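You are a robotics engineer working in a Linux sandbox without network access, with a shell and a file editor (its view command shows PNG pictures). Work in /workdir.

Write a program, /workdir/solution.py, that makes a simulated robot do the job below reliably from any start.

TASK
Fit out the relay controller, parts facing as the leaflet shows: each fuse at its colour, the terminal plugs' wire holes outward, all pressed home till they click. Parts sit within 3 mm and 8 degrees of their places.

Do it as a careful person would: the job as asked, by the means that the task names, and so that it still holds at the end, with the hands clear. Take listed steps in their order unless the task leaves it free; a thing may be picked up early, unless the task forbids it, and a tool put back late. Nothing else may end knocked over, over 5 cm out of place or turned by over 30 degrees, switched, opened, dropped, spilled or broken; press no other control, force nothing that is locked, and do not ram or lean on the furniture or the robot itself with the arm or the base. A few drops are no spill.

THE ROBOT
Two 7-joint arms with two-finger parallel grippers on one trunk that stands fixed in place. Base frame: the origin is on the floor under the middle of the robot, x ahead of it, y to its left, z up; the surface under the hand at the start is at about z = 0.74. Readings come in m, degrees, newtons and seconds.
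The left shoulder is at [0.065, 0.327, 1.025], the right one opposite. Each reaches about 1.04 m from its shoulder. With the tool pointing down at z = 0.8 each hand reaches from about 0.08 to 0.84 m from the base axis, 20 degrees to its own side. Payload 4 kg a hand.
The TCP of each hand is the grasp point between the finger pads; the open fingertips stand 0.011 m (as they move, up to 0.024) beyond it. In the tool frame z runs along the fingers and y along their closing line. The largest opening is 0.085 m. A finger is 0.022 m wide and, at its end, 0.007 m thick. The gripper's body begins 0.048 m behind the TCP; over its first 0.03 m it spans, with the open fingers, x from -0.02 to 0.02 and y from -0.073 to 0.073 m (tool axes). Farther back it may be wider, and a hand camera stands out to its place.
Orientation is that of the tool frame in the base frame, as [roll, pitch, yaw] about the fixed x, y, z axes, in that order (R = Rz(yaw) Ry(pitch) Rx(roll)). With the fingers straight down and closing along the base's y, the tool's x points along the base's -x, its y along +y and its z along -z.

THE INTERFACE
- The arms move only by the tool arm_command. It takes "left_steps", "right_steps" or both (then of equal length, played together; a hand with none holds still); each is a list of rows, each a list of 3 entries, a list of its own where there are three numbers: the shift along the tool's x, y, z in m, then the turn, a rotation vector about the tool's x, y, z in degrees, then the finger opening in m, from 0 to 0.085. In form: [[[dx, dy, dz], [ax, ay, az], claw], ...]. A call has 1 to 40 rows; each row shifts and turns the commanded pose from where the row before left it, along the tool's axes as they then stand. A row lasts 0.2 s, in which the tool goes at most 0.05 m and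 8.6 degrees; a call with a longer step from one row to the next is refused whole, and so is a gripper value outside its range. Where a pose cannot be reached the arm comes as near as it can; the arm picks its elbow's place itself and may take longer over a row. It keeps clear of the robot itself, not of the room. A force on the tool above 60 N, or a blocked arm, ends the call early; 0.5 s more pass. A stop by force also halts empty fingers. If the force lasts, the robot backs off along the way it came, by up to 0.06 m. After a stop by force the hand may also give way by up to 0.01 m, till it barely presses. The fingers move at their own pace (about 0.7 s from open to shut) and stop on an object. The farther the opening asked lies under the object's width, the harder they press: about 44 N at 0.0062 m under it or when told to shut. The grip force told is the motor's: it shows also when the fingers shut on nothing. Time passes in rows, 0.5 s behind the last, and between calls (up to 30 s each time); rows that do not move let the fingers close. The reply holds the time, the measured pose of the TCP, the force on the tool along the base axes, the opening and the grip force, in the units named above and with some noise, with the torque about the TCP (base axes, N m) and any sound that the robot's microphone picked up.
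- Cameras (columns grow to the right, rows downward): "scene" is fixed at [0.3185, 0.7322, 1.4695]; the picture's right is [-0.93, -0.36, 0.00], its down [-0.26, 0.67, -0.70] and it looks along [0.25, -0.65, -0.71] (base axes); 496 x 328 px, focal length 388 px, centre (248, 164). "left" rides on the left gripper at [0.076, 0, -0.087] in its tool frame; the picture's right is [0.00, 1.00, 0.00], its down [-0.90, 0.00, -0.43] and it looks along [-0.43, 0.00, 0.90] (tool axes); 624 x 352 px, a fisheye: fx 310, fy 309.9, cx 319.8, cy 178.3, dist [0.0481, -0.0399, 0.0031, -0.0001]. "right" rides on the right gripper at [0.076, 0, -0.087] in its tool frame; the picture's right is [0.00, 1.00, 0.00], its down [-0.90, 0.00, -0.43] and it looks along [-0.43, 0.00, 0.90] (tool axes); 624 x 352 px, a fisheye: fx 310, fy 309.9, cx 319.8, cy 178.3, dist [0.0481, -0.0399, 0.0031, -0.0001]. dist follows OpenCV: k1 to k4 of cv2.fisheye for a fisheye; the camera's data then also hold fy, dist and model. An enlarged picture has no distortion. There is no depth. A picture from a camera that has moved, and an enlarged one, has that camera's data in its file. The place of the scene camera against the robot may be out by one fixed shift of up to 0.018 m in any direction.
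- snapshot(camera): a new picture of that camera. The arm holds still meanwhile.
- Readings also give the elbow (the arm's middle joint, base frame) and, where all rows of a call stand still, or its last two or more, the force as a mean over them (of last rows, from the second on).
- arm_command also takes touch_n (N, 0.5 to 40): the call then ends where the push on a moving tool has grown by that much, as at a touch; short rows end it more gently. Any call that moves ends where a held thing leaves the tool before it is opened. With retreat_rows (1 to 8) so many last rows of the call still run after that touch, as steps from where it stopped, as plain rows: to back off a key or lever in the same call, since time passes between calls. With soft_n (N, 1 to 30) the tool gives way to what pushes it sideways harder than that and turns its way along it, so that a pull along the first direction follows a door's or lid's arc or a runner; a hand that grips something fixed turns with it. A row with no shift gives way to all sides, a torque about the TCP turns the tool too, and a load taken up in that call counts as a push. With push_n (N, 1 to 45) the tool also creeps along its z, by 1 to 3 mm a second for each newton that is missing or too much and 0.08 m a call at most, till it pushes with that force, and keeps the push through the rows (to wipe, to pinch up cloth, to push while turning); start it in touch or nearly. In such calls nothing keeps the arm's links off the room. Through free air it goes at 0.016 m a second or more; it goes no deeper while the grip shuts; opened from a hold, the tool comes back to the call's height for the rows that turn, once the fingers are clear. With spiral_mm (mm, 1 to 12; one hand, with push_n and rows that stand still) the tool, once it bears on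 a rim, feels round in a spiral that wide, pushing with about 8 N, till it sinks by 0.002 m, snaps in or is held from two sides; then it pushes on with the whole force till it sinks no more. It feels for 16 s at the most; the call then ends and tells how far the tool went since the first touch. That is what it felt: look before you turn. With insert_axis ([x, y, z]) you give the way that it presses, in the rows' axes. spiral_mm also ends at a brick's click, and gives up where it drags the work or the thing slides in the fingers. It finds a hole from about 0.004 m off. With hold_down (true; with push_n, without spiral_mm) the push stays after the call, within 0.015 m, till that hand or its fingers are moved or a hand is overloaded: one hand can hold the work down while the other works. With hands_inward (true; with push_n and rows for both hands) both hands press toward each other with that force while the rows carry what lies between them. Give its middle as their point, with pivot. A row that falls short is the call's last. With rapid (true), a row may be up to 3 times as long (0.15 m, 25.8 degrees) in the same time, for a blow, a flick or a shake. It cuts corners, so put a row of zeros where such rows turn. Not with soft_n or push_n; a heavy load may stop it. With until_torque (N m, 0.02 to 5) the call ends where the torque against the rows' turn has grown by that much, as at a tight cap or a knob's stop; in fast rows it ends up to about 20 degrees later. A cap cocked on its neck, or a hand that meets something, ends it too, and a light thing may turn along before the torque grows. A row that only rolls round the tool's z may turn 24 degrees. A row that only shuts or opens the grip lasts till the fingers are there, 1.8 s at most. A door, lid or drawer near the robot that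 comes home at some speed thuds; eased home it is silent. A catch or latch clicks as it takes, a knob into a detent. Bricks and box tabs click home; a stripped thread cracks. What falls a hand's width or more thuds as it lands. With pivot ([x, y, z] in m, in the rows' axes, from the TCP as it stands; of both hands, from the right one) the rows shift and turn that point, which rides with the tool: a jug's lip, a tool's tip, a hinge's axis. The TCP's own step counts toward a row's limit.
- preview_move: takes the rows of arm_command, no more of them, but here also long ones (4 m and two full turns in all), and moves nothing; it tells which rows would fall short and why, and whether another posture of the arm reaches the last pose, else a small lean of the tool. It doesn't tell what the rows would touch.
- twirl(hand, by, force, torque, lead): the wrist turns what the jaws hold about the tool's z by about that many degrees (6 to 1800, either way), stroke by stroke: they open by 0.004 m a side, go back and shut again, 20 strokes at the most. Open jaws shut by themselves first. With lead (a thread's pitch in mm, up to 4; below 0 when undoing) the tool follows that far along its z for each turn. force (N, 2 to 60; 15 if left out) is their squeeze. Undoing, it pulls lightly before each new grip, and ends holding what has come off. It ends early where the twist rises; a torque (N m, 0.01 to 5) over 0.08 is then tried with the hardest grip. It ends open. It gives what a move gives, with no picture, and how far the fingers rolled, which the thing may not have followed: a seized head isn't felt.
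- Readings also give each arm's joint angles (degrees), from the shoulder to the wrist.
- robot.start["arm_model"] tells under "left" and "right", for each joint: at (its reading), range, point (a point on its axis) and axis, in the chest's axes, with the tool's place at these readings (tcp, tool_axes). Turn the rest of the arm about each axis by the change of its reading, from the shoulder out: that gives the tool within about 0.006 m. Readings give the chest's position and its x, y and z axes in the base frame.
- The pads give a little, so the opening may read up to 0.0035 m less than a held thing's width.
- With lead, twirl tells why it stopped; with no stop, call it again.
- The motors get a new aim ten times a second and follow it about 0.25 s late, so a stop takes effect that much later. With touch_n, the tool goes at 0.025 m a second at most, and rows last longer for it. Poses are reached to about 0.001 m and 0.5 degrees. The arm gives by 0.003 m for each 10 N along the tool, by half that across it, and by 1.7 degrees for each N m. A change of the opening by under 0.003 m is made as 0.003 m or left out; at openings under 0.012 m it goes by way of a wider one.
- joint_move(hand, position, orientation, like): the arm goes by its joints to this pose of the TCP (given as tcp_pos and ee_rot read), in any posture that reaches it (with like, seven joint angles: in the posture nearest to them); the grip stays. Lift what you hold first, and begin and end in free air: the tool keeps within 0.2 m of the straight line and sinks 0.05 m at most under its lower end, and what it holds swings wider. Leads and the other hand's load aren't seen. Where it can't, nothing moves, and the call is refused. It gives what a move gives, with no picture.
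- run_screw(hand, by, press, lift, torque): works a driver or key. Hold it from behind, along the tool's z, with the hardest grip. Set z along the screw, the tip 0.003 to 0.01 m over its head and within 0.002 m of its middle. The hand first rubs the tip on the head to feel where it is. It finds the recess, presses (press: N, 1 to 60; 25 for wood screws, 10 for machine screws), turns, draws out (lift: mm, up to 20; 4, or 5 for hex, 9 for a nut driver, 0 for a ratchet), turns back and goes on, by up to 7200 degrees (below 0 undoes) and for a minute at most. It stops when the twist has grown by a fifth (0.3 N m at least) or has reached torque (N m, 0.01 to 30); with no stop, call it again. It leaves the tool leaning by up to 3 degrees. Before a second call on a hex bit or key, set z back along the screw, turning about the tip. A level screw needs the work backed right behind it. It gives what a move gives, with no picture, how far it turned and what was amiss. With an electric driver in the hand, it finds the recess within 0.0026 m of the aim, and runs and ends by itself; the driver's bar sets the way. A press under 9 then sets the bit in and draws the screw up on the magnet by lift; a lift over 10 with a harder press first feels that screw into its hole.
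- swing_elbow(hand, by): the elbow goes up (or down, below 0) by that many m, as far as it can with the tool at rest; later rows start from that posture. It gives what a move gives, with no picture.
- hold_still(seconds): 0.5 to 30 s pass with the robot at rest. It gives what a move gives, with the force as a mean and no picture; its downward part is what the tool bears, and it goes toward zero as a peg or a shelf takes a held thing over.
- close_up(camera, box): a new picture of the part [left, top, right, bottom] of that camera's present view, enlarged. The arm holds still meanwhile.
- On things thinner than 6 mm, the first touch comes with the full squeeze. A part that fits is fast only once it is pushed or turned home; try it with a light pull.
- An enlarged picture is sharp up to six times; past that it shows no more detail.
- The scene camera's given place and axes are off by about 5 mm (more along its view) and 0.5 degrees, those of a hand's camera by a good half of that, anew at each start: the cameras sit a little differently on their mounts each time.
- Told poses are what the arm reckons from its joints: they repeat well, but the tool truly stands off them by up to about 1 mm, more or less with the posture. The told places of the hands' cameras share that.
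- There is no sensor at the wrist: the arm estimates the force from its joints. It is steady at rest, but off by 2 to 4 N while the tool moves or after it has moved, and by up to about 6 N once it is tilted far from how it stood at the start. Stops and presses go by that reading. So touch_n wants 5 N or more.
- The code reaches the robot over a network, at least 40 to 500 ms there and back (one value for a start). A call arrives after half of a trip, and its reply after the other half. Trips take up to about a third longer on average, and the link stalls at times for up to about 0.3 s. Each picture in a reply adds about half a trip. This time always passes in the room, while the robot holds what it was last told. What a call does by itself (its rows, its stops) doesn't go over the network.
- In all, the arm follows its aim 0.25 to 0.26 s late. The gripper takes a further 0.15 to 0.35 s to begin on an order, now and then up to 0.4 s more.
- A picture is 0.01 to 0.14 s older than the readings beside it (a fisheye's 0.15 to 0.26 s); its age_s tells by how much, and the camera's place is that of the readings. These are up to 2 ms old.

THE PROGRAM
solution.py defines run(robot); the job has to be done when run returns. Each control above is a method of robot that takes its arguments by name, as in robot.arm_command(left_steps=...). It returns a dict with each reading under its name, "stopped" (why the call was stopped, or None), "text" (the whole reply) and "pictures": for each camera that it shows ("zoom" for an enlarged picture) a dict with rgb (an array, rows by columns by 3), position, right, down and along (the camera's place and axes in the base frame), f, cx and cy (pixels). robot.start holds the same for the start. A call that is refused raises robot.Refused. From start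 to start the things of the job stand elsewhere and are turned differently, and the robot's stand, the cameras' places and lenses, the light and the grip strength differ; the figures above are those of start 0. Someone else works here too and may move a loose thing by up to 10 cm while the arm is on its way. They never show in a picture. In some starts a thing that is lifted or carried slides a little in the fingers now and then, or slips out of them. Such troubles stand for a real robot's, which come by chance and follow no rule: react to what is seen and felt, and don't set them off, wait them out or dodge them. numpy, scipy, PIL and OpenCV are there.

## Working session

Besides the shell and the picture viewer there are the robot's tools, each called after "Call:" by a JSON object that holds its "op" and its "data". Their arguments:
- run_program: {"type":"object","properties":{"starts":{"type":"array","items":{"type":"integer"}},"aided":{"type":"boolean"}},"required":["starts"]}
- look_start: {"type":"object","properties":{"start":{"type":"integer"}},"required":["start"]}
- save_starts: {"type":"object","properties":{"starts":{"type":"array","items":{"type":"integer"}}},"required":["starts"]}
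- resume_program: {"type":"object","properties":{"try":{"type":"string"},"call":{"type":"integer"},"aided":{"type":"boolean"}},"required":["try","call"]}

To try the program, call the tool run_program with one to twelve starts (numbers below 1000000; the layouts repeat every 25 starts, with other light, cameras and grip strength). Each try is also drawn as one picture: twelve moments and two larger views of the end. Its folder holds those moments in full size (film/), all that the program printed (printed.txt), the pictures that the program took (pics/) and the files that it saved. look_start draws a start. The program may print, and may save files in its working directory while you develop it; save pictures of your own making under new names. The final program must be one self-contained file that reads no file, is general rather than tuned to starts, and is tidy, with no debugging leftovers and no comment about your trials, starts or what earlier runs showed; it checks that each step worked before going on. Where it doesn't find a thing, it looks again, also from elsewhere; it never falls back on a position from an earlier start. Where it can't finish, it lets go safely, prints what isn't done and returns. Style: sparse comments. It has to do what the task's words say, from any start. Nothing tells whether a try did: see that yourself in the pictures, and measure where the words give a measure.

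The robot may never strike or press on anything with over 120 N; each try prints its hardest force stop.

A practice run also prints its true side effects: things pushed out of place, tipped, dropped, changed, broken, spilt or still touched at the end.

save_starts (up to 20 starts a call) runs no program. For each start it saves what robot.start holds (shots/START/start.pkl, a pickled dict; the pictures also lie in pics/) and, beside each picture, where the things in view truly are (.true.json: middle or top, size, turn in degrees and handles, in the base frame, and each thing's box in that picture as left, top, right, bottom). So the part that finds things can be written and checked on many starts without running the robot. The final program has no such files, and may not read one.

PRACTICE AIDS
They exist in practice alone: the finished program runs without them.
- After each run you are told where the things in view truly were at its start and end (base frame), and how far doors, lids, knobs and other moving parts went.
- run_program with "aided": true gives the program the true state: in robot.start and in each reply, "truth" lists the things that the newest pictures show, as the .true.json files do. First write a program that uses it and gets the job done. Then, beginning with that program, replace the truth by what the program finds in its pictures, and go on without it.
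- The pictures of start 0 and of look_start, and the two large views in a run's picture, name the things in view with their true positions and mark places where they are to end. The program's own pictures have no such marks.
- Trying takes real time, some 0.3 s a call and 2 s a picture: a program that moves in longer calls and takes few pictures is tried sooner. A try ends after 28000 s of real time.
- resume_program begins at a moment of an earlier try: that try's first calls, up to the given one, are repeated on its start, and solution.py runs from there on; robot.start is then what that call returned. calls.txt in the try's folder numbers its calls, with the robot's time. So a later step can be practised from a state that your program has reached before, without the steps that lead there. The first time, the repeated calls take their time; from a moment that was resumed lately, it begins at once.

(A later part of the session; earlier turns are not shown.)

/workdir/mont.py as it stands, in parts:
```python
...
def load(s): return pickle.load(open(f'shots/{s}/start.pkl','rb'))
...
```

Call:
{"op": "run_program", "data": {"starts": [0], "aided": true}}

```text
start 0: the program ran to its end; ended at 6 s after 11 calls; force stops 0; side effects: none; picture: runs/003_start0/film.png
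truly, at the start (base frame, m): red fuse middle [0.553, 0.198, 0.742], turned -171.0 degrees; blue fuse middle [0.56, 0.437, 0.742], turned -57.0 degrees; yellow fuse middle [0.531, 0.119, 0.745], turned -63.0 degrees; green fuse middle [0.58, 0.279, 0.754], turned -90.0 degrees; green terminal plug middle [0.406, 0.311, 0.746], turned 138.0 degrees; green terminal plug middle [0.37, 0.181, 0.746], turned 78.0 degrees; green terminal plug middle [0.423, 0.149, 0.746], turned -127.0 degrees; green terminal plug middle [0.451, 0.06, 0.746], turned 172.0 degrees; blue display module middle [0.691, 0.074, 0.749], turned 132.0 degrees; purple control module middle [0.654, -0.198, 0.749], turned 71.0 degrees; red radio module middle [0.356, -0.022, 0.754], turned 125.0 degrees; white knob middle [0.705, -0.342, 0.748], turned 163.0 degrees; orange relay middle [0.738, 0.317, 0.75], turned 171.0 degrees; orange relay middle [0.734, 0.241, 0.75], turned -145.0 degrees; orange relay middle [0.665, 0.231, 0.765], turned -90.0 degrees; orange relay middle [0.629, 0.164, 0.75], turned -88.0 degrees
truly, at the end (base frame, m): red fuse middle [0.553, 0.198, 0.742], turned -171.0 degrees; blue fuse middle [0.56, 0.437, 0.742], turned -57.0 degrees; yellow fuse middle [0.531, 0.119, 0.745], turned -63.0 degrees; green fuse middle [0.58, 0.279, 0.754], turned -90.0 degrees; green terminal plug middle [0.406, 0.311, 0.746], turned 138.0 degrees; green terminal plug middle [0.37, 0.181, 0.746], turned 78.0 degrees; green terminal plug middle [0.423, 0.149, 0.746], turned -127.0 degrees; green terminal plug middle [0.451, 0.06, 0.746], turned 172.0 degrees; blue display module middle [0.691, 0.074, 0.749], turned 132.0 degrees; purple control module middle [0.654, -0.198, 0.749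], turned 71.0 degrees; red radio module middle [0.356, -0.022, 0.754], turned 125.0 degrees; white knob middle [0.705, -0.342, 0.748], turned 163.0 degrees; orange relay middle [0.738, 0.317, 0.75], turned 171.0 degrees; orange relay middle [0.734, 0.241, 0.75], turned -145.0 degrees; orange relay middle [0.665, 0.231, 0.765], turned -90.0 degrees; orange relay middle [0.629, 0.164, 0.75], turned -88.0 degrees
23.2, 'cy': 316.8, 'age_s': 0.237, 'rgb': (624, 624, 3)}
0.9326620101928711 1.66 times; it has an f, cx and cy of its own {'position': array([ 0.4674, -0.0195,  1.0284]), 'right': array([-4.2e-03,  1.0e+00,  1.0e-04]), 'down': array([0.4915, 0.002 , 0.8709]), 'along': array([ 0.8709,  0.0037, -0.4915]), 'f': 513.1, 'cx': 323.5, 'cy': 138.0, 'age_s': 0.24, 'rgb': (624, 624, 3)}
move 0.9600334167480469 time: 4.6
left_tcp_pos: [0.4243, 0.3402, 1.0658]
left_ee_rot: [-180.0, 0.2, -179.9]
left_force: [-0.1, 1.3, -1.4]
left_ft_torque: [-0.07, -0.06, -0.13]
left_gripper_width: 0.0851
left_finger_force: 0.1
left_joint angles: [119.3, -40.9, 76.0, 96.1, 39.7, 94.3, 136.1]
left_elbow: [0.2011, 0.561, 1.347]
right_tcp_pos: [0.5496, -0.0094, 0.9207]
right_ee_rot: [179.7, 0.2, -179.9]
right_force: [0.5, 0.2, 0.7]
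right_ft_torque: [-0.12, 0.14, 0.03]
right_gripper_width: 0.0851
right_finger_force: 0.1
right_joint angles: [18.0, 46.9, -32.5, 65.4, 24.0, 73.6, 131.7]
right_elbow: [0.3521, -0.242, 1.315]
right joints allow a turn about the tool's z of: [350.0, -50.0]
chest position: [-0.0001, 0.0003, 1.0248]
chest axes: [[1.0, 0.0, 0.0], [0.0, 1.0, -0.0001], [0.0, 0.0001, 1.0]] []
1.0089890956878662 2.41 times; it has an f, cx and cy of its own {'position': array([ 0.4729, -0.0096,  1.0078]), 'right': array([-0.0022,  1.    ,  0.0037]), 'down': array([9.011e-01, 4.000e-04, 4.337e-01]), 'along': array([ 0.4337,  0.0043, -0.9011]), 'f': 746.9, 'cx': 597.8, 'cy': 516.6, 'age_s': 0.234, 'rgb': (624, 624, 3)}
1.0260522365570068 2.46 times; it has an f, cx and cy of its own {'position': array([ 0.4729, -0.0097,  1.0078]), 'right': array([-0.0022,  1.    ,  0.0035]), 'down': array([9.010e-01, 4.000e-04, 4.339e-01]), 'along': array([ 0.4339,  0.0042, -0.901 ]), 'f': 763.2, 'cx': 51.6, 'cy': 517.4, 'age_s': 0.213, 'rgb': (624, 624, 3)}
0.9981479644775391 2.50 times; it has an f, cx and cy of its own {'position': array([ 0.4729, -0.0097,  1.0079]), 'right': array([-0.0022,  1.    ,  0.0035]), 'down': array([9.009e-01, 4.000e-04, 4.340e-01]), 'along': array([ 0.434 ,  0.0042, -0.9009]), 'f': 775.9, 'cx': 597.5, 'cy': 214.9, 'age_s': 0.236, 'rgb': (624, 624, 3)}
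1.1543021202087402 2.55 times; it has an f, cx and cy of its own {'position': array([ 0.4729, -0.0097,  1.0079]), 'right': array([-0.0022,  1.    ,  0.0036]), 'down': array([9.009e-01, 4.000e-04, 4.342e-01]), 'along': array([ 0.4342,  0.0042, -0.9009]), 'f': 791.8, 'cx': 52.1, 'cy': 214.5, 'age_s': 0.235, 'rgb': (624, 624, 3)}
```

```bash
cd /workdir; ls -R runs/003_start0 | head -70; cat runs/003_start0/calls.txt; head -c 3500 runs/003_start0/printed.txt
```

```text
runs/003_start0:
calls.txt
film
film.png
pics
printed.txt
solution.py

runs/003_start0/film:
00_0s.png
01_0s.png
02_0s.png
03_5s.png
04_5s.png
05_5s.png
06_5s.png
07_5s.png
08_5s.png
09_6s.png
10_6s.png
11_6s.png

runs/003_start0/pics:
000_left.json
000_left.png
000_right.json
000_right.png
000_scene.json
000_scene.png
002_right.json
002_right.png
003_zoom.json
003_zoom.png
004_zoom.json
004_zoom.png
005_zoom.json
005_zoom.png
007_right.json
007_right.png
008_zoom.json
008_zoom.png
009_zoom.json
009_zoom.png
011_zoom.json
011_zoom.png
012_zoom.json
012_zoom.png
1 1.8 s arm_command
2 2.0 s snapshot
3 2.2 s close_up
4 2.5 s close_up
5 2.8 s close_up
6 4.6 s arm_command
7 4.7 s snapshot
8 5.0 s close_up
9 5.3 s close_up
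10 5.6 s close_up
11 5.9 s close_up
move 0.9306995868682861 time: 1.8
left_tcp_pos: [0.4243, 0.3403, 1.0658]
left_ee_rot: [-180.0, 0.1, -179.9]
left_force: [0.3, 0.6, -0.6]
left_ft_torque: [-0.1, 0.01, -0.02]
left_gripper_width: 0.0851
left_finger_force: 0.2
left_joint angles: [119.3, -40.9, 76.1, 96.1, 39.7, 94.3, 136.1]
left_elbow: [0.2011, 0.561, 1.347]
right_tcp_pos: [0.5794, -0.0197, 1.0003]
right_ee_rot: [-179.9, 34.9, -179.8]
right_force: [1.9, -0.7, 0.1]
right_ft_torque: [-0.18, 0.13, -0.09]
right_gripper_width: 0.0851
right_finger_force: 0.1
right_joint angles: [28.3, 27.8, -20.6, 91.6, 49.2, 46.1, 105.3]
right_elbow: [0.2339, -0.2432, 1.3979]
right joints allow a turn about the tool's z of: [360.0, -80.0]
chest position: [-0.0001, 0.0002, 1.0248]
chest axes: [[1.0, 0.0, 0.0], [0.0, 1.0, 0.0], [0.0, 0.0, 1.0]] []
1.1263272762298584 taken
1.0330162048339844 1.64 times; it has an f, cx and cy of its own {'position': array([ 0.4675, -0.0196,  1.0286]), 'right': array([-0.0043,  1.    , -0.    ]), 'down': array([0.491 , 0.0021, 0.8712]), 'along': array([ 0.8712,  0.0037, -0.491 ]), 'f': 509.5, 'cx': 323.5, 'cy': 494.5, 'age_s': 0.235, 'rgb': (624, 624, 3)}
1.046250820159912 1.81 times; it has an f, cx and cy of its own {'position': array([ 0.4675, -0.0196,  1.0285]), 'right': array([-4.2e-03,  1.0e+00,  1.0e-04]), 'down': array([0.4913, 0.002 , 0.871 ]), 'along': array([ 0.871 ,  0.0037, -0.4913]), 'f': 560.7, 'cx': 323.2, 'cy': 316.8, 'age_s': 0.237, 'rgb': (624, 624, 3)}
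0.9326620101928711 1.66 times; it has an f, cx and cy of its own {'position': array([ 0.4674, -0.0195,  1.0284]), 'right': array([-4.2e-03,  1.0e+00,  1.0e-04]), 'down': array([0.4915, 0.002 , 0.8709]), 'along': array([ 0.8709,  0.0037, -0.4915]), 'f': 513.1, 'cx': 323.5, 'cy': 138.0, 'age_s': 0.24, 'rgb': (624, 624, 3)}
move 0.9600334167480469 time: 4.6
left_tcp_pos: [0.4243, 0.3402, 1.0658]
left_ee_rot: [-180.0, 0.2, -179.9]
left_force: [-0.1, 1.3, -1.4]
left_ft_torque: [-0.07, -0.06, -0.13]
left_gripper_width: 0.0851
left_finger_force: 0.1
left_joint angles: [119.3, -40.9, 76.0, 96.1, 39.7, 94.3, 136.1]
left_elbow: [0.2011, 0.561, 1.347]
right_tcp_pos: [0.5496, -0.0094, 0.9207]
right_ee_rot: [179.7, 0.2, -179.9]
right_force: [0.5, 0.2, 0.7]
right_ft_torque: [-0.12, 0.14, 0.03]
right_gripper_width: 0.0851
right_finger_force: 0.1
right_joint angles: [18.0, 46.9, -32.5, 65.4, 24.0, 73.6, 131.7]
right_elbow: [0.3521, -0.242, 1.315]
right joints allow a turn about the tool's z of: [350.0, -50.0]
chest position: [-0.0001, 0.0003, 1.0248]
chest axes: [[1.0, 0.0, 0.0], [0.0, 1.0, -0.0001], [0.0, 0.0001, 1.0]] []
1.0089890956878662 2.41 times; it has an f, cx and cy of its own {'position': array([ 0.4729, -0.0096,  1.0078]), 'right': array([-0.0022,  1.    ,  0.0037]), 'down': array([9.011e-01, 4.000e-04, 4.337e-01]), 'along': array([ 0.4337,  0.0043, -0.9011]), 'f': 746.9, 'cx': 597.8, 'cy': 516.6, 'age_s': 0.234, 'rgb': (624, 624, 3)}
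1.0260522365570068 2.46 times; it has an f, cx and cy of its own {'position': array([ 0.4729, -0.0097,  1.0078]), 'right': array([-0.0022,  1.    ,  0.0035]), 'down': array([9.010e-01, 4.000e-04, 4.339e-01]), 'along': array([ 0.4339,  0.0042, -0.901 ]), 'f': 763.2, 'cx': 51.6, 'cy': 517.4, 'age_s': 0.213, 'rgb': (624, 624, 3)}
0.9981479644775391 2.50 times; it has an f, cx and cy of its own {'position': array([ 0.4729, -0.0097,  1.0079]), 'right': array([-0.0022,  1.    ,  0.0035]), 'down': array([9.009e-01, 4.000e-04, 4.340e-01]), 'along': array([ 0.434 ,  0.0042, -0.900
```

View /workdir/runs/003_start0/film.png

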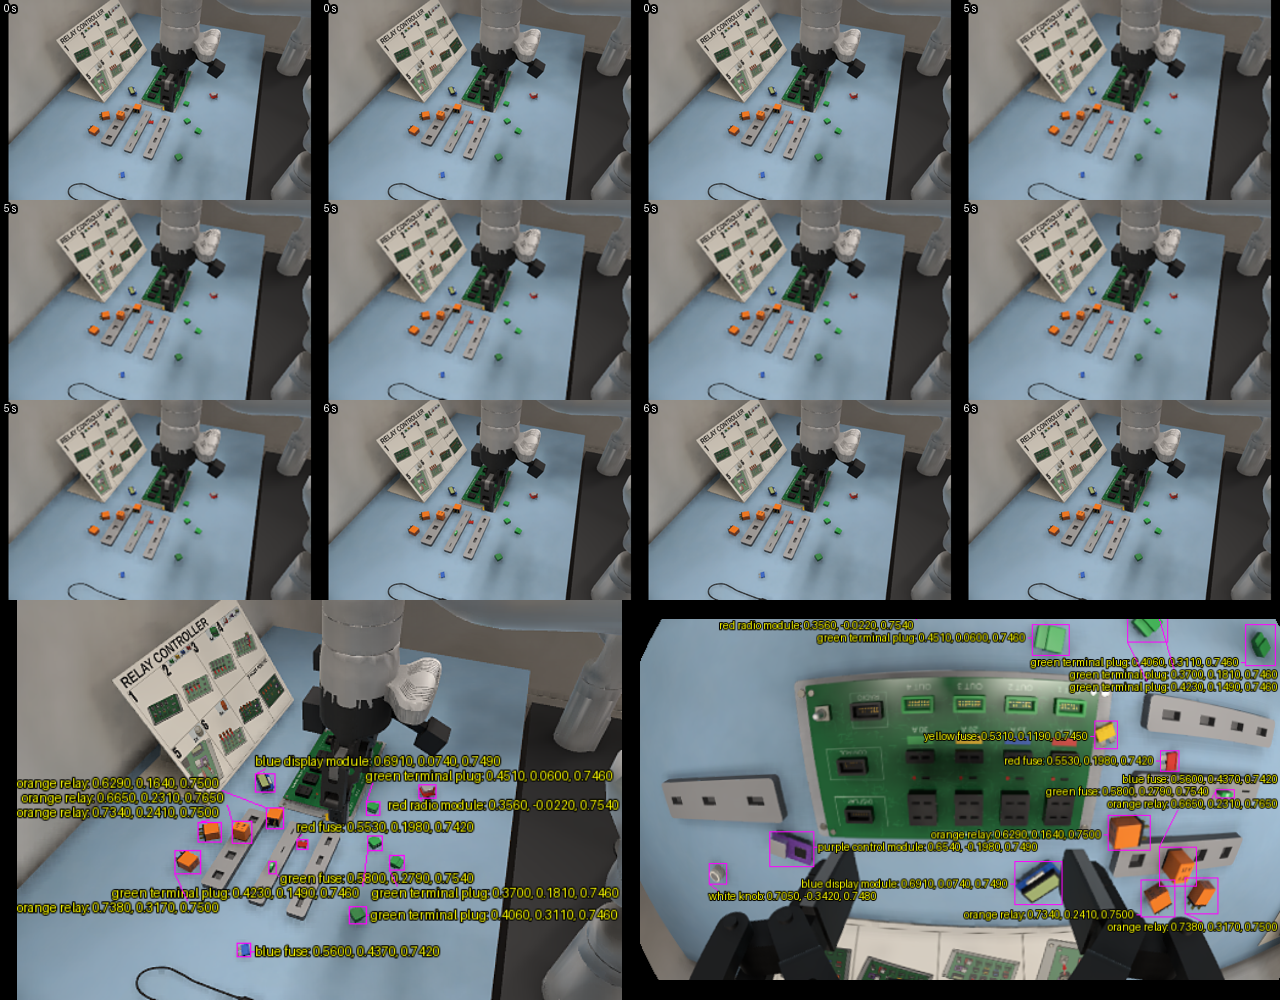

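```bash
cd /workdir; cat > cat.py <<'E'
import sys,cv2,numpy as np
# usage: cat.py out cols [rot] files
out=sys.argv[1]; cols=int(sys.argv[2]); fs=sys.argv[3:]
rot=False; sc=1
if fs[0]=='rot': rot=True; fs=fs[1:]
if fs[0].startswith('s='): sc=float(fs[0][2:]); fs=fs[1:]
I=[cv2.imread(f) for f in fs]
if rot: I=[i[::-1,::-1] for i in I]
if sc!=1: I=[cv2.resize(i,None,fx=sc,fy=sc,interpolation=cv2.INTER_AREA if sc<1 else cv2.INTER_CUBIC) for i in I]
h=max(i.shape[0] for i in I); w=max(i.shape[1] for i in I)
rows=(len(I)+cols-1)//cols
M=np.zeros((h*rows,w*cols,3),np.uint8)
for k,i in enumerate(I):
    y,x=k//cols*h,k%cols*w
    M[y:y+i.shape[0],x:x+i.shape[1]]=i
    cv2.putText(M,fs[k].split('/')[-1][:-4],(x+3,y+14),0,0.45,(0,255,255),1)
cv2.imwrite(out,M)
E
P=runs/003_start0/pics; python3 cat.py v/a.png 3 rot $P/003_zoom.png $P/004_zoom.png $P/005_zoom.png;  python3 cat.py v/b.png 2 $P/008_zoom.png $P/009_zoom.png $P/011_zoom.png $P/012_zoom.png
```

```text
(no output)
```

View /workdir/v/a.png

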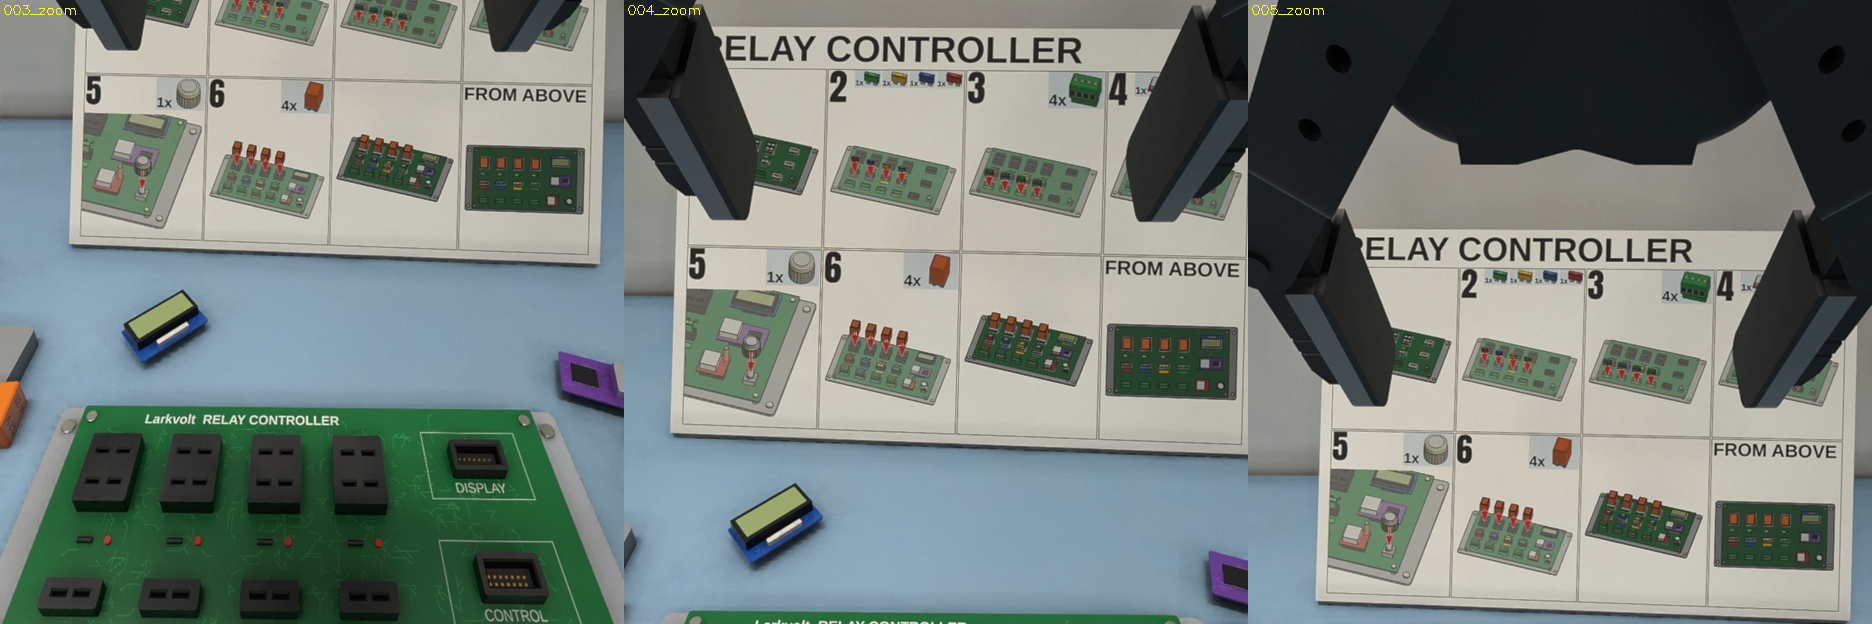

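View /workdir/v/b.png

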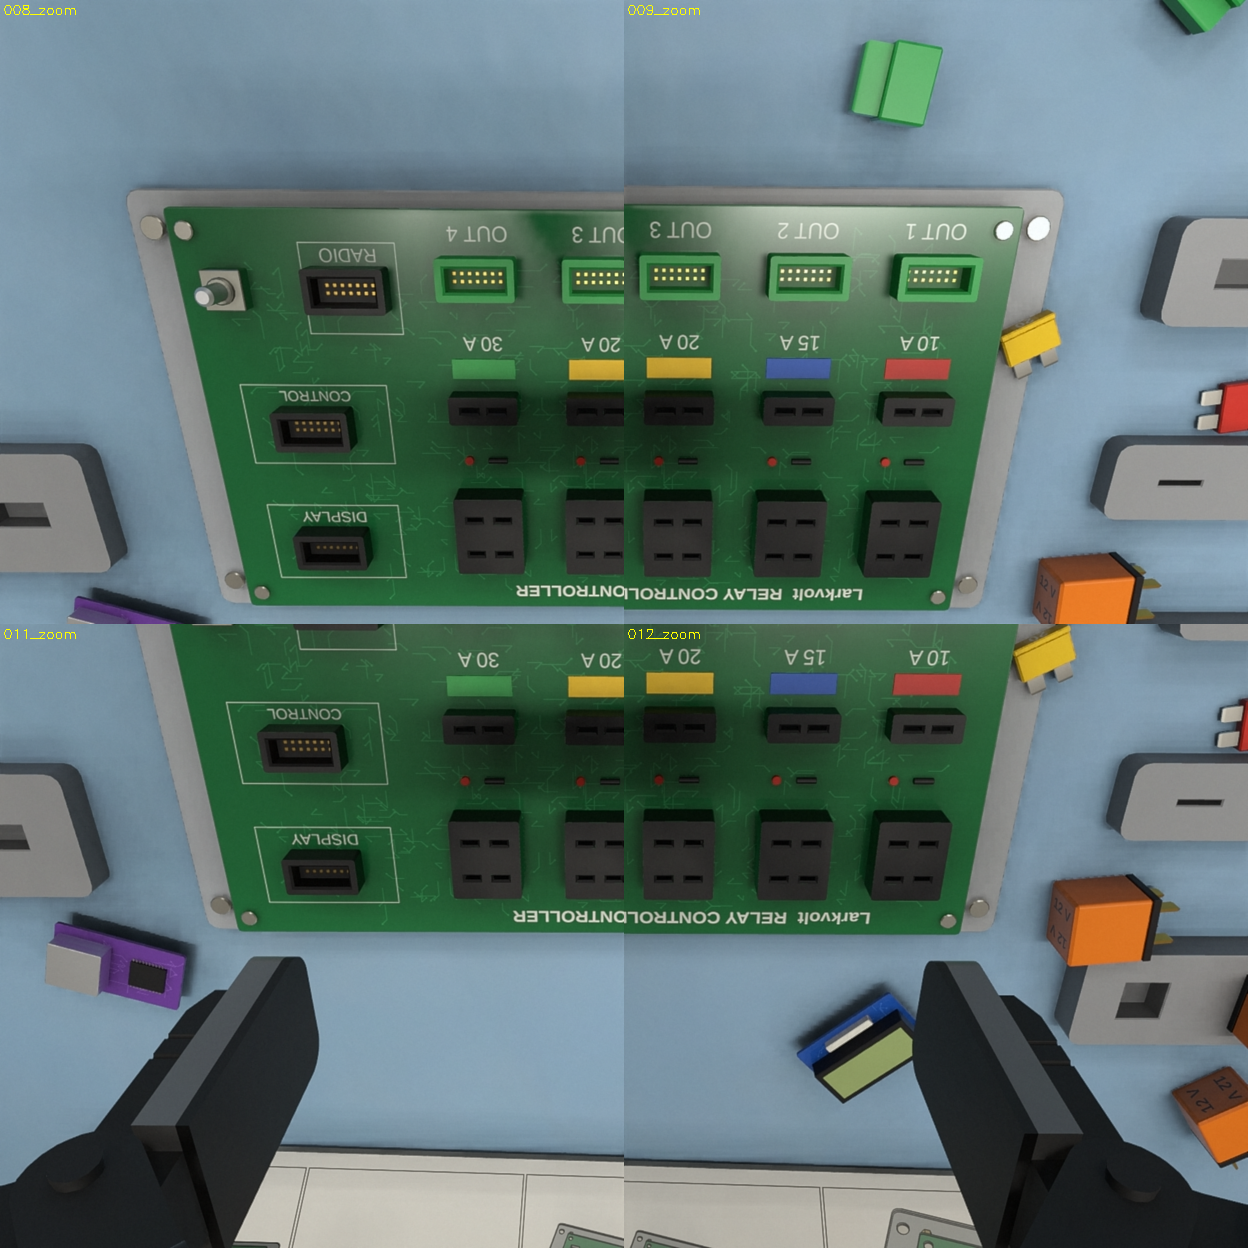

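```bash
cd /workdir; cat > ortho.py <<'E'
import pickle,numpy as np,cv2,sys,json
def proj(c,P):
    d=P-c['position']; x=d@c['right']; y=d@c['down']; z=d@c['along']
    if c.get('model')=='fisheye':
        r=np.hypot(x,y)+1e-12; t=np.arctan2(r,z); k=c['dist']
        td=t*(1+k[0]*t**2+k[1]*t**4+k[2]*t**6+k[3]*t**8)
        return c['cx']+c['f']*td*x/r, c['cy']+c['fy']*td*y/r
    return c['cx']+c['f']*x/z, c['cy']+c['f']*y/z
if __name__=='__main__':
  ims=[]
  for s in range(25):
    d=pickle.load(open(f'shots/{s}/start.pkl','rb'))
    xs=np.arange(0.98,0.25,-0.002); ys=np.arange(0.6,-0.7,-0.002)
    P=np.stack([*np.meshgrid(xs,ys,indexing='ij'),np.full((len(xs),len(ys)),0.75)],-1)
    o=[]
    for h in('left','right'):
        u,v=proj(d['pictures'][h],P); o.append(cv2.remap(d['pictures'][h]['rgb'],u.astype('f4'),v.astype('f4'),1))
    m=(P[...,1]>0.14)
    dark=[x.max(-1)<45 for x in o]
    m=np.where(m,~(dark[0]&~dark[1]),dark[1]&~dark[0])
    im=np.where(m[...,None],o[0],o[1]).copy()
    cv2.putText(im,str(s),(5,25),0,0.8,(255,255,0),2)
    ims.append(im[:,:,::-1])
  ims+= [ims[0]*0]*2
  for k,(a,b) in enumerate([(8,17),(17,26)]):
    cv2.imwrite(f'v/o{k}.png',np.vstack([np.hstack(ims[i:i+3]) for i in range(a,b,3)]))
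E
python3 ortho.py
```

```text
(no output)
```

View /workdir/v/o0.png

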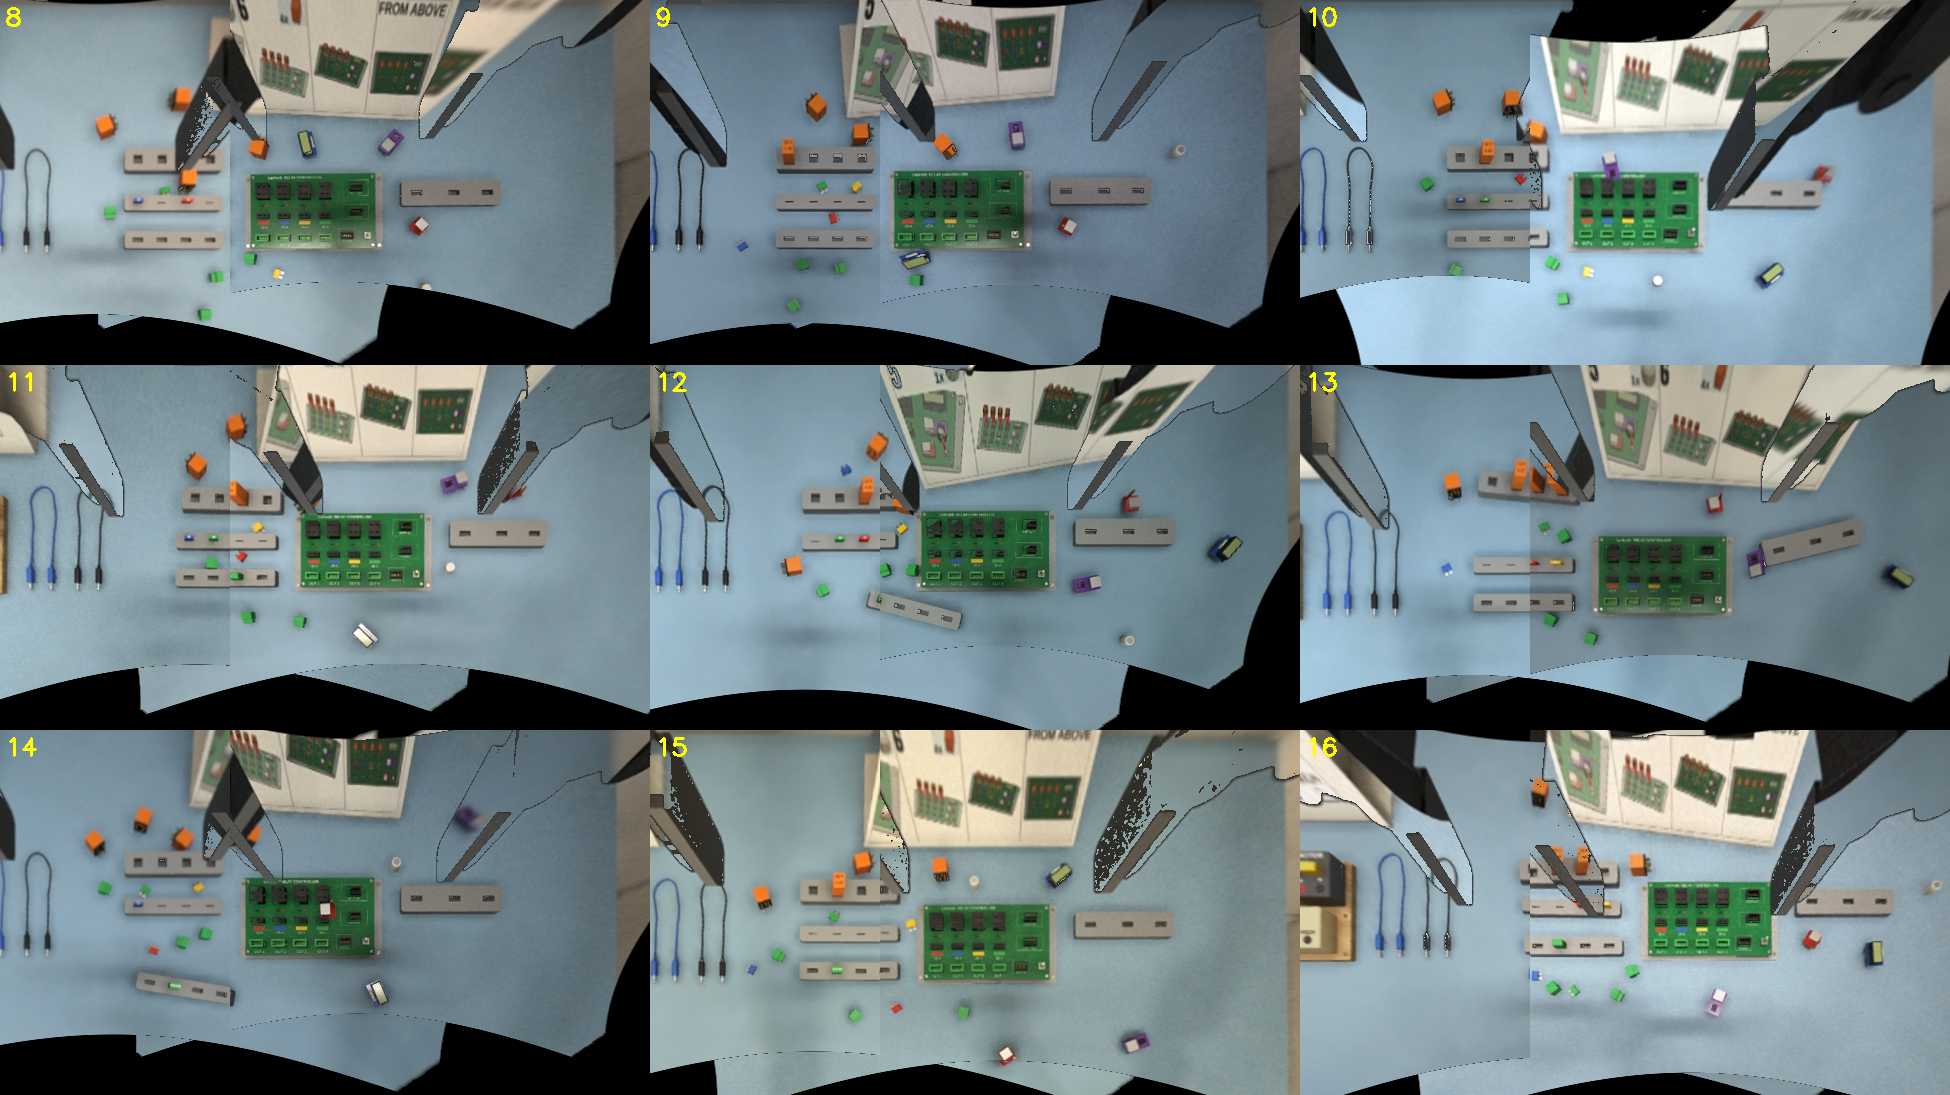

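View /workdir/v/o1.png

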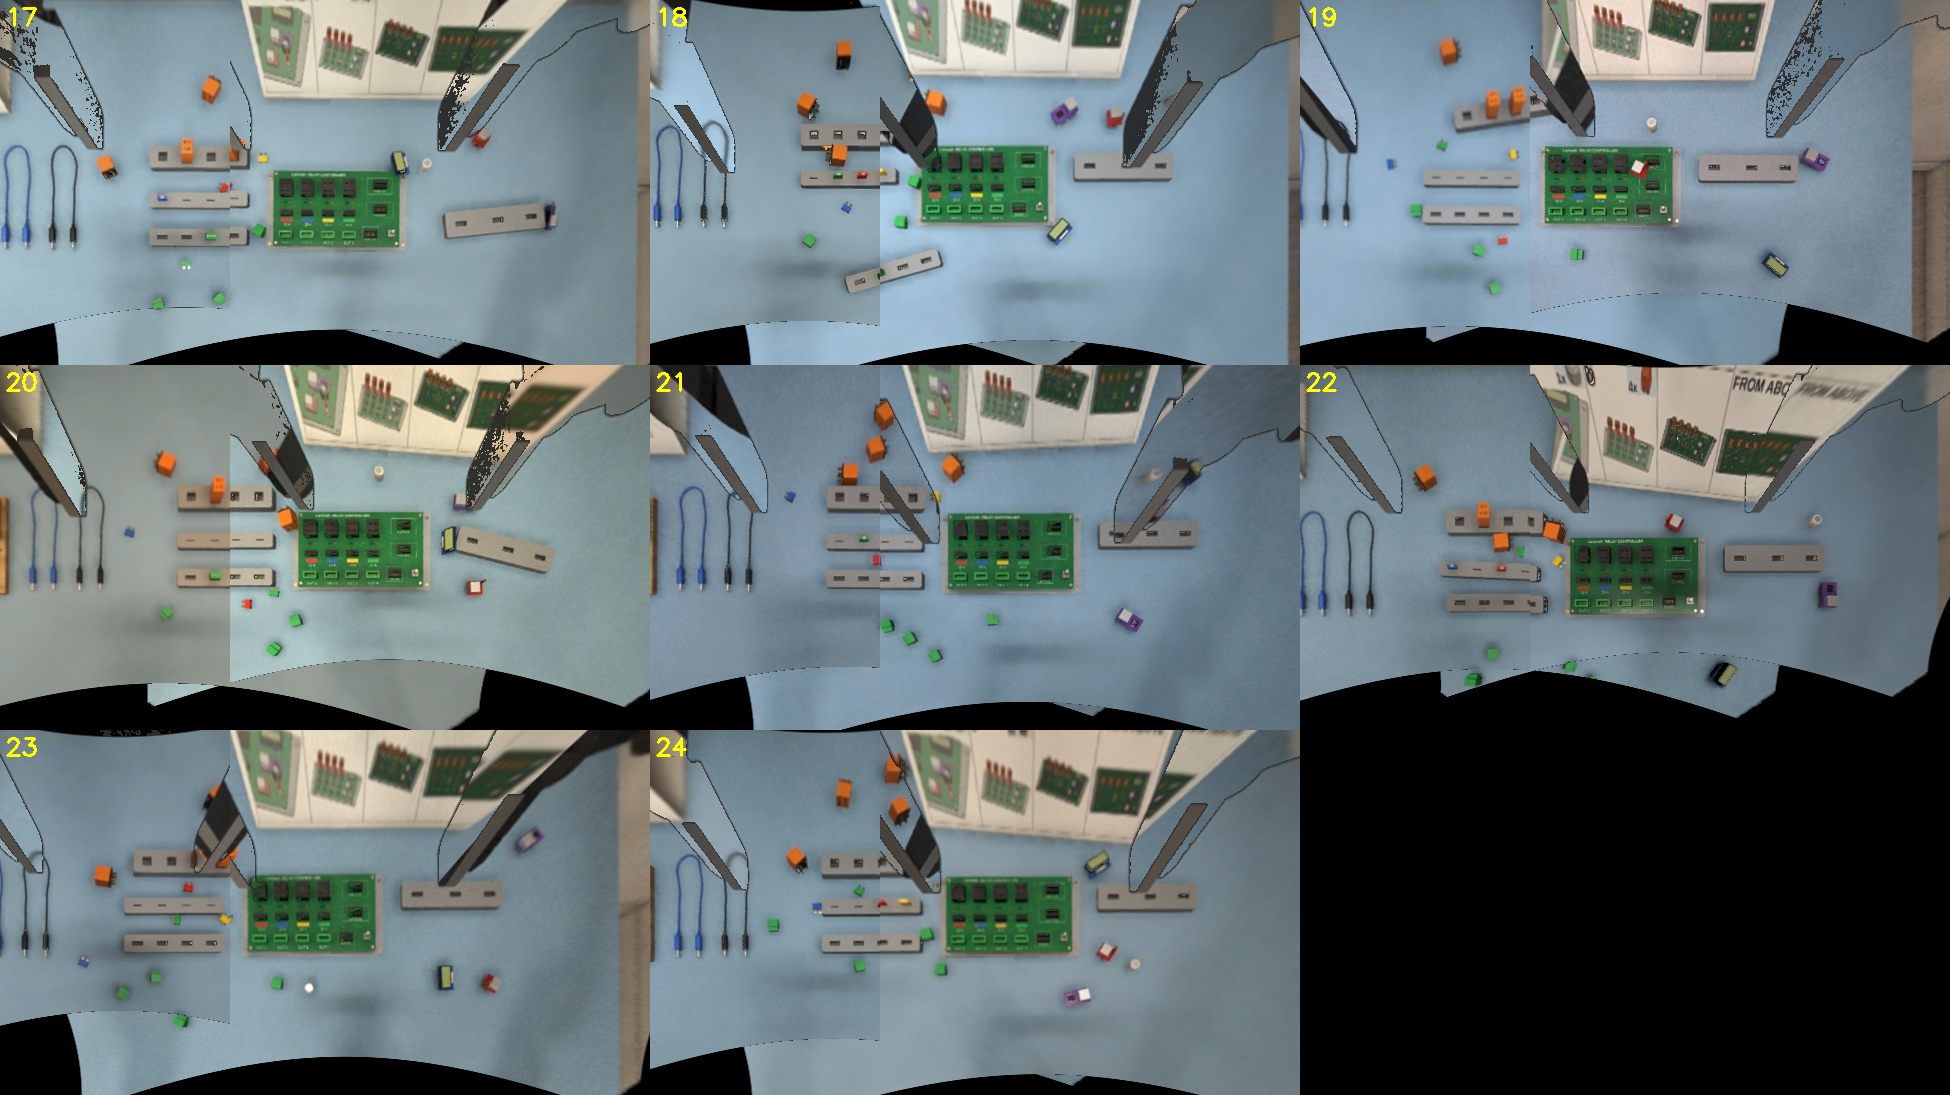

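```bash
cd /workdir; cat > devlib.py <<'E'
import numpy as np, cv2, pickle, time
from scipy.spatial.transform import Rotation as Ro
def Rm(r): return Ro.from_euler('xyz',r,degrees=True).as_matrix()
def Rx(a): return Ro.from_euler('x',a,degrees=True).as_matrix()
def Ry(a): return Ro.from_euler('y',a,degrees=True).as_matrix()
def Rz(a): return Ro.from_euler('z',a,degrees=True).as_matrix()
D=Rm([180,0,180])
def proj(c,P):
    d=P-c['position']; x=d@c['right']; y=d@c['down']; z=d@c['along']
    if c.get('model')=='fisheye':
        r=np.hypot(x,y)+1e-12; t=np.arctan2(r,z); k=c['dist']
        td=t*(1+k[0]*t**2+k[1]*t**4+k[2]*t**6+k[3]*t**8)
        return c['cx']+c['f']*td*x/r, c['cy']+c['fy']*td*y/r
    return c['cx']+c['f']*x/z, c['cy']+c['f']*y/z
class H:
    def __init__(s,robot):
        s.r=robot; s.last=robot.start; s.n=0; s.log=[]
        s.p={h:np.array(robot.start[h+'_tcp_pos']) for h in('left','right')}
        s.R={h:Rm(robot.start[h+'_ee_rot']) for h in('left','right')}
        s.g={h:min(0.085,robot.start[h+'_gripper_width']) for h in('left','right')}
        s.c={}
        for h in('left','right'):
            c=robot.start['pictures'].get(h)
            if c is None: continue
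            s.c[h]=dict(c,**{k:s.R[h].T@c[k] for k in('right','down','along')}); s.c[h]['position']=s.R[h].T@(c['position']-s.p[h])
    def cam(s,h):
        c=s.c[h]; R=Rm(s.last[h+'_ee_rot']); p=np.array(s.last[h+'_tcp_pos'])
        return dict(c,position=p+R@c['position'],**{k:R@c[k] for k in('right','down','along')})
    def rows(s,h,p,R,g,step=0.04):
        rv=Ro.from_matrix(s.R[h].T@R).as_rotvec(degrees=True)
        n=int(max(1,np.ceil(np.linalg.norm(p-s.p[h])/step),np.ceil(np.linalg.norm(rv)/8)))
        rows=[];Rc=s.R[h]
        for i in range(n):
            rows.append([list(map(float,Rc.T@(p-s.p[h])/n)),list(map(float,rv/n)),g])
            Rc=Rc@Ro.from_rotvec(rv/n,degrees=True).as_matrix()
        return rows
    def move(s,h,p,R=None,g=None,step=0.04,verbose=False,hold=0,**k):
        p=np.array(p,float)
        if R is None: R=s.R[h]
        if g is None: g=s.g[h]
        rows=s.rows(h,p,R,g,step)+[[[0,0,0],[0,0,0],g]]*hold
        o=s.r.arm_command(**{h+'_steps':rows},**k); s.last=o; s.g[h]=g
        e=np.array(o[h+'_tcp_pos'])-p; a=np.degrees(Ro.from_matrix(R.T@Rm(o[h+'_ee_rot'])).magnitude())
        print('move',h,o['time'],np.round(p,4),'err',np.round(e*1000,1),round(a,1),o[h+'_joint angles'],'F',o[h+'_force'],'w',o[h+'_gripper_width'],o[h+'_finger_force'],o['stopped'])
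        if verbose: print(o['text'])
        s.p[h]=p;s.R[h]=R
        if np.linalg.norm(e)>0.004 or a>2 or o['stopped']:
            print(o['text']); s.p[h]=np.array(o[h+'_tcp_pos']); s.R[h]=Rm(o[h+'_ee_rot'])
        return o
    def keep(s,tag,h,o,key):
        c=dict(o['pictures'][key]); c['tag']=tag; c['hand']=h
        c['o']={k:v for k,v in s.last.items() if k not in('pictures','text')}
        c['truth']=o.get('truth')
        cv2.imwrite(f'z_{s.n:03d}_{tag}.png',c.pop('rgb')[:,:,::-1]); pickle.dump(c,open(f'z_{s.n:03d}_{tag}.pkl','wb')); s.n+=1
    def zoom(s,h,P,half,tag):
        u,v=proj(s.cam(h),np.array(P))
        b=[int(max(0,u-half)),int(max(0,v-half)),int(min(623,u+half)),int(min(351,v+half))]
        try: o=s.r.close_up(camera=h,box=b)
        except s.r.Refused as e: print('refused',e,b); return
        s.keep(tag,h,o,'zoom'); return o
    def snap(s,h,tag):
        o=s.r.snapshot(camera=h); s.keep(tag,h,o,h); return o
    def look(s,h,P,yaw,tilt,dist,tag,half=45,roll=0):
        R=Rz(yaw)@Rx(roll)@Ry(-tilt)@D
        s.move(h,np.array(P)-R[:,2]*dist,R,hold=2)
        return s.zoom(h,P,half,tag)
E
cat > body.py <<'E'
def run(robot):
    h=H(robot)
    print(robot.start['truth'][:2])
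    h.move('left',[0.35,0.45,1.0])
    h.move('right',[0.62,-0.02,0.97],Ry(-30)@D,hold=2)
    h.snap('right','leaf')
    for k,P in enumerate([[0.78,0.08,0.80],[0.78,0.0,0.80],[0.78,-0.055,0.80],[0.78,-0.12,0.80],[0.85,-0.12,0.90],[0.85,-0.05,0.90],[0.85,0.02,0.90]]):
        h.zoom('right',P,45,'leaf')
    for P,tag in [([0.451,0.06,0.746],'plug'),([0.356,-0.022,0.754],'radio'),([0.654,-0.198,0.749],'control'),([0.705,-0.342,0.748],'knob'),([0.691,0.074,0.749],'display')]:
        h.move('right',np.array(P)+[0,0,0.12],D)
        h.look('right',P,0,-15,0.06,tag)
        if P[0]<0.6: h.look('right',P,0,35,0.07,tag)
        else: h.look('right',P,0,20,0.07,tag)
        h.look('right',P,-80,20,0.07,tag)
        h.look('right',P,-170,0,0.07,tag) if P[0]<0.6 else h.look('right',P,-110,0,0.07,tag)
        h.look('right',P,-80,0,0.09,tag)
        h.move('right',np.array(P)+[0,0,0.12],D)
E
cat devlib.py body.py > solution.py
```

```text
(no output)
```

Call:
{"op": "run_program", "data": {"starts": [0], "aided": true}}

```text
start 0: the program ran to its end; ended at 97 s after 70 calls; force stops 0; side effects: none; picture: runs/004_start0/film.png
truly, at the start (base frame, m): red fuse middle [0.553, 0.198, 0.742], turned -171.0 degrees; blue fuse middle [0.56, 0.437, 0.742], turned -57.0 degrees; yellow fuse middle [0.531, 0.119, 0.745], turned -63.0 degrees; green fuse middle [0.58, 0.279, 0.754], turned -90.0 degrees; green terminal plug middle [0.406, 0.311, 0.746], turned 138.0 degrees; green terminal plug middle [0.37, 0.181, 0.746], turned 78.0 degrees; green terminal plug middle [0.423, 0.149, 0.746], turned -127.0 degrees; green terminal plug middle [0.451, 0.06, 0.746], turned 172.0 degrees; blue display module middle [0.691, 0.074, 0.749], turned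 132.0 degrees; purple control module middle [0.654, -0.198, 0.749], turned 71.0 degrees; red radio module middle [0.356, -0.022, 0.754], turned 125.0 degrees; white knob middle [0.705, -0.342, 0.748], turned 163.0 degrees; orange relay middle [0.738, 0.317, 0.75], turned 171.0 degrees; orange relay middle [0.734, 0.241, 0.75], turned -145.0 degrees; orange relay middle [0.665, 0.231, 0.765], turned -90.0 degrees; orange relay middle [0.629, 0.164, 0.75], turned -88.0 degrees
truly, at the end (base frame, m): red fuse middle [0.553, 0.198, 0.742], turned -171.0 degrees; blue fuse middle [0.56, 0.437, 0.742], turned -57.0 degrees; yellow fuse middle [0.531, 0.119, 0.745], turned -63.0 degrees; green fuse middle [0.58, 0.279, 0.754], turned -90.0 degrees; green terminal plug middle [0.406, 0.311, 0.746], turned 138.0 degrees; green terminal plug middle [0.37, 0.181, 0.746], turned 78.0 degrees; green terminal plug middle [0.423, 0.149, 0.746], turned -127.0 degrees; green terminal plug middle [0.451, 0.06, 0.746], turned 172.0 degrees; blue display module middle [0.691, 0.074, 0.749], turned 132.0 degrees; purple control module middle [0.654, -0.198, 0.749], turned 71.0 degrees; red radio module middle [0.356, -0.022, 0.754], turned 125.0 degrees; white knob middle [0.705, -0.342, 0.748], turned 163.0 degrees; orange relay middle [0.738, 0.317, 0.75], turned 171.0 degrees; orange relay middle [0.734, 0.241, 0.75], turned -145.0 degrees; orange relay middle [0.665, 0.231, 0.765], turned -90.0 degrees; orange relay middle [0.629, 0.164, 0.75], turned -88.0 degrees
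94.1, 90.6]
right_elbow: [0.378, -0.0591, 1.074]
right hand out of reach, approached as far as the arm can: row 1 (row 1: joint 4 at its end (1 is at the shoulder); short by 0.002 m and 4.0 degrees)
right joints allow a turn about the tool's z of: [260.0, -80.0]
chest position: [-0.0001, 0.0002, 1.0248]
chest axes: [[1.0, 0.0, 0.0], [0.0, 1.0, 0.0], [0.0, 0.0, 1.0]]
move right 94.6 [0.691 0.074 0.839] err [-14.3   8.5 -21.5] 33.2 [40.6, 83.5, -49.2, 1.2, 66.1, 94.5, 88.6] F [1.3, -0.7, -0.1] w 0.0851 0.0 None
time: 94.6
left_tcp_pos: [0.3498, 0.4497, 0.9997]
left_ee_rot: [-180.0, 0.1, -179.9]
left_force: [-0.3, 1.4, -0.6]
left_ft_torque: [-0.2, -0.2, -0.07]
left_gripper_width: 0.0851
left_finger_force: 0.0
left_joint angles: [96.6, -50.7, 67.3, 113.0, 45.6, 91.5, 141.5]
left_elbow: [0.1059, 0.6488, 1.296]
right_tcp_pos: [0.6767, 0.0825, 0.8175]
right_ee_rot: [178.0, 16.9, 128.3]
right_force: [1.3, -0.7, -0.1]
right_ft_torque: [-0.06, 0.12, -0.13]
right_gripper_width: 0.0851
right_finger_force: 0.0
right_joint angles: [40.6, 83.5, -49.2, 1.2, 66.1, 94.5, 88.6]
right_elbow: [0.382, -0.0641, 1.0772]
right hand out of reach, approached as far as the arm can: row 1 (row 1: joint 4 at its end (1 is at the shoulder); short by 0.004 m and 4.0 degrees)
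right joints allow a turn about the tool's z of: [260.0, -90.0]
chest position: [-0.0001, 0.0002, 1.0248]
chest axes: [[1.0, 0.0, 0.0], [0.0, 1.0, 0.0], [0.0, 0.0, 1.0]]
move right 96.6 [0.691 0.074 0.869] err [ -7.5   2.2 -22.4] 23.3 [35.5, 80.2, -57.3, 2.3, 63.9, 95.0, 121.4] F [1.6, 0.7, 1.4] w 0.0851 0.0 None
time: 96.6
left_tcp_pos: [0.3499, 0.4497, 0.9997]
left_ee_rot: [-180.0, 0.1, -179.9]
left_force: [-0.2, 1.3, -0.7]
left_ft_torque: [-0.17, -0.19, -0.06]
left_gripper_width: 0.0851
left_finger_force: 0.1
left_joint angles: [96.6, -50.7, 67.3, 113.0, 45.6, 91.5, 141.5]
left_elbow: [0.1059, 0.6488, 1.296]
right_tcp_pos: [0.6835, 0.0762, 0.8466]
right_ee_rot: [-179.4, 7.8, 158.1]
right_force: [1.6, 0.7, 1.4]
right_ft_torque: [-0.24, 0.16, -0.08]
right_gripper_width: 0.0851
right_finger_force: 0.0
right_joint angles: [35.5, 80.2, -57.3, 2.3, 63.9, 95.0, 121.4]
right_elbow: [0.4022, -0.0969, 1.1021]
right hand out of reach, approached as far as the arm can: row 5 (row 5: joint 4 at its end (1 is at the shoulder); short by 0.009 m and 8.0 degrees)
right joints allow a turn about the tool's z of: [290.0, -50.0]
chest position: [-0.0001, 0.0002, 1.0248]
chest axes: [[1.0, 0.0, 0.0], [0.0, 1.0, 0.0], [0.0, 0.0, 1.0]]
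```

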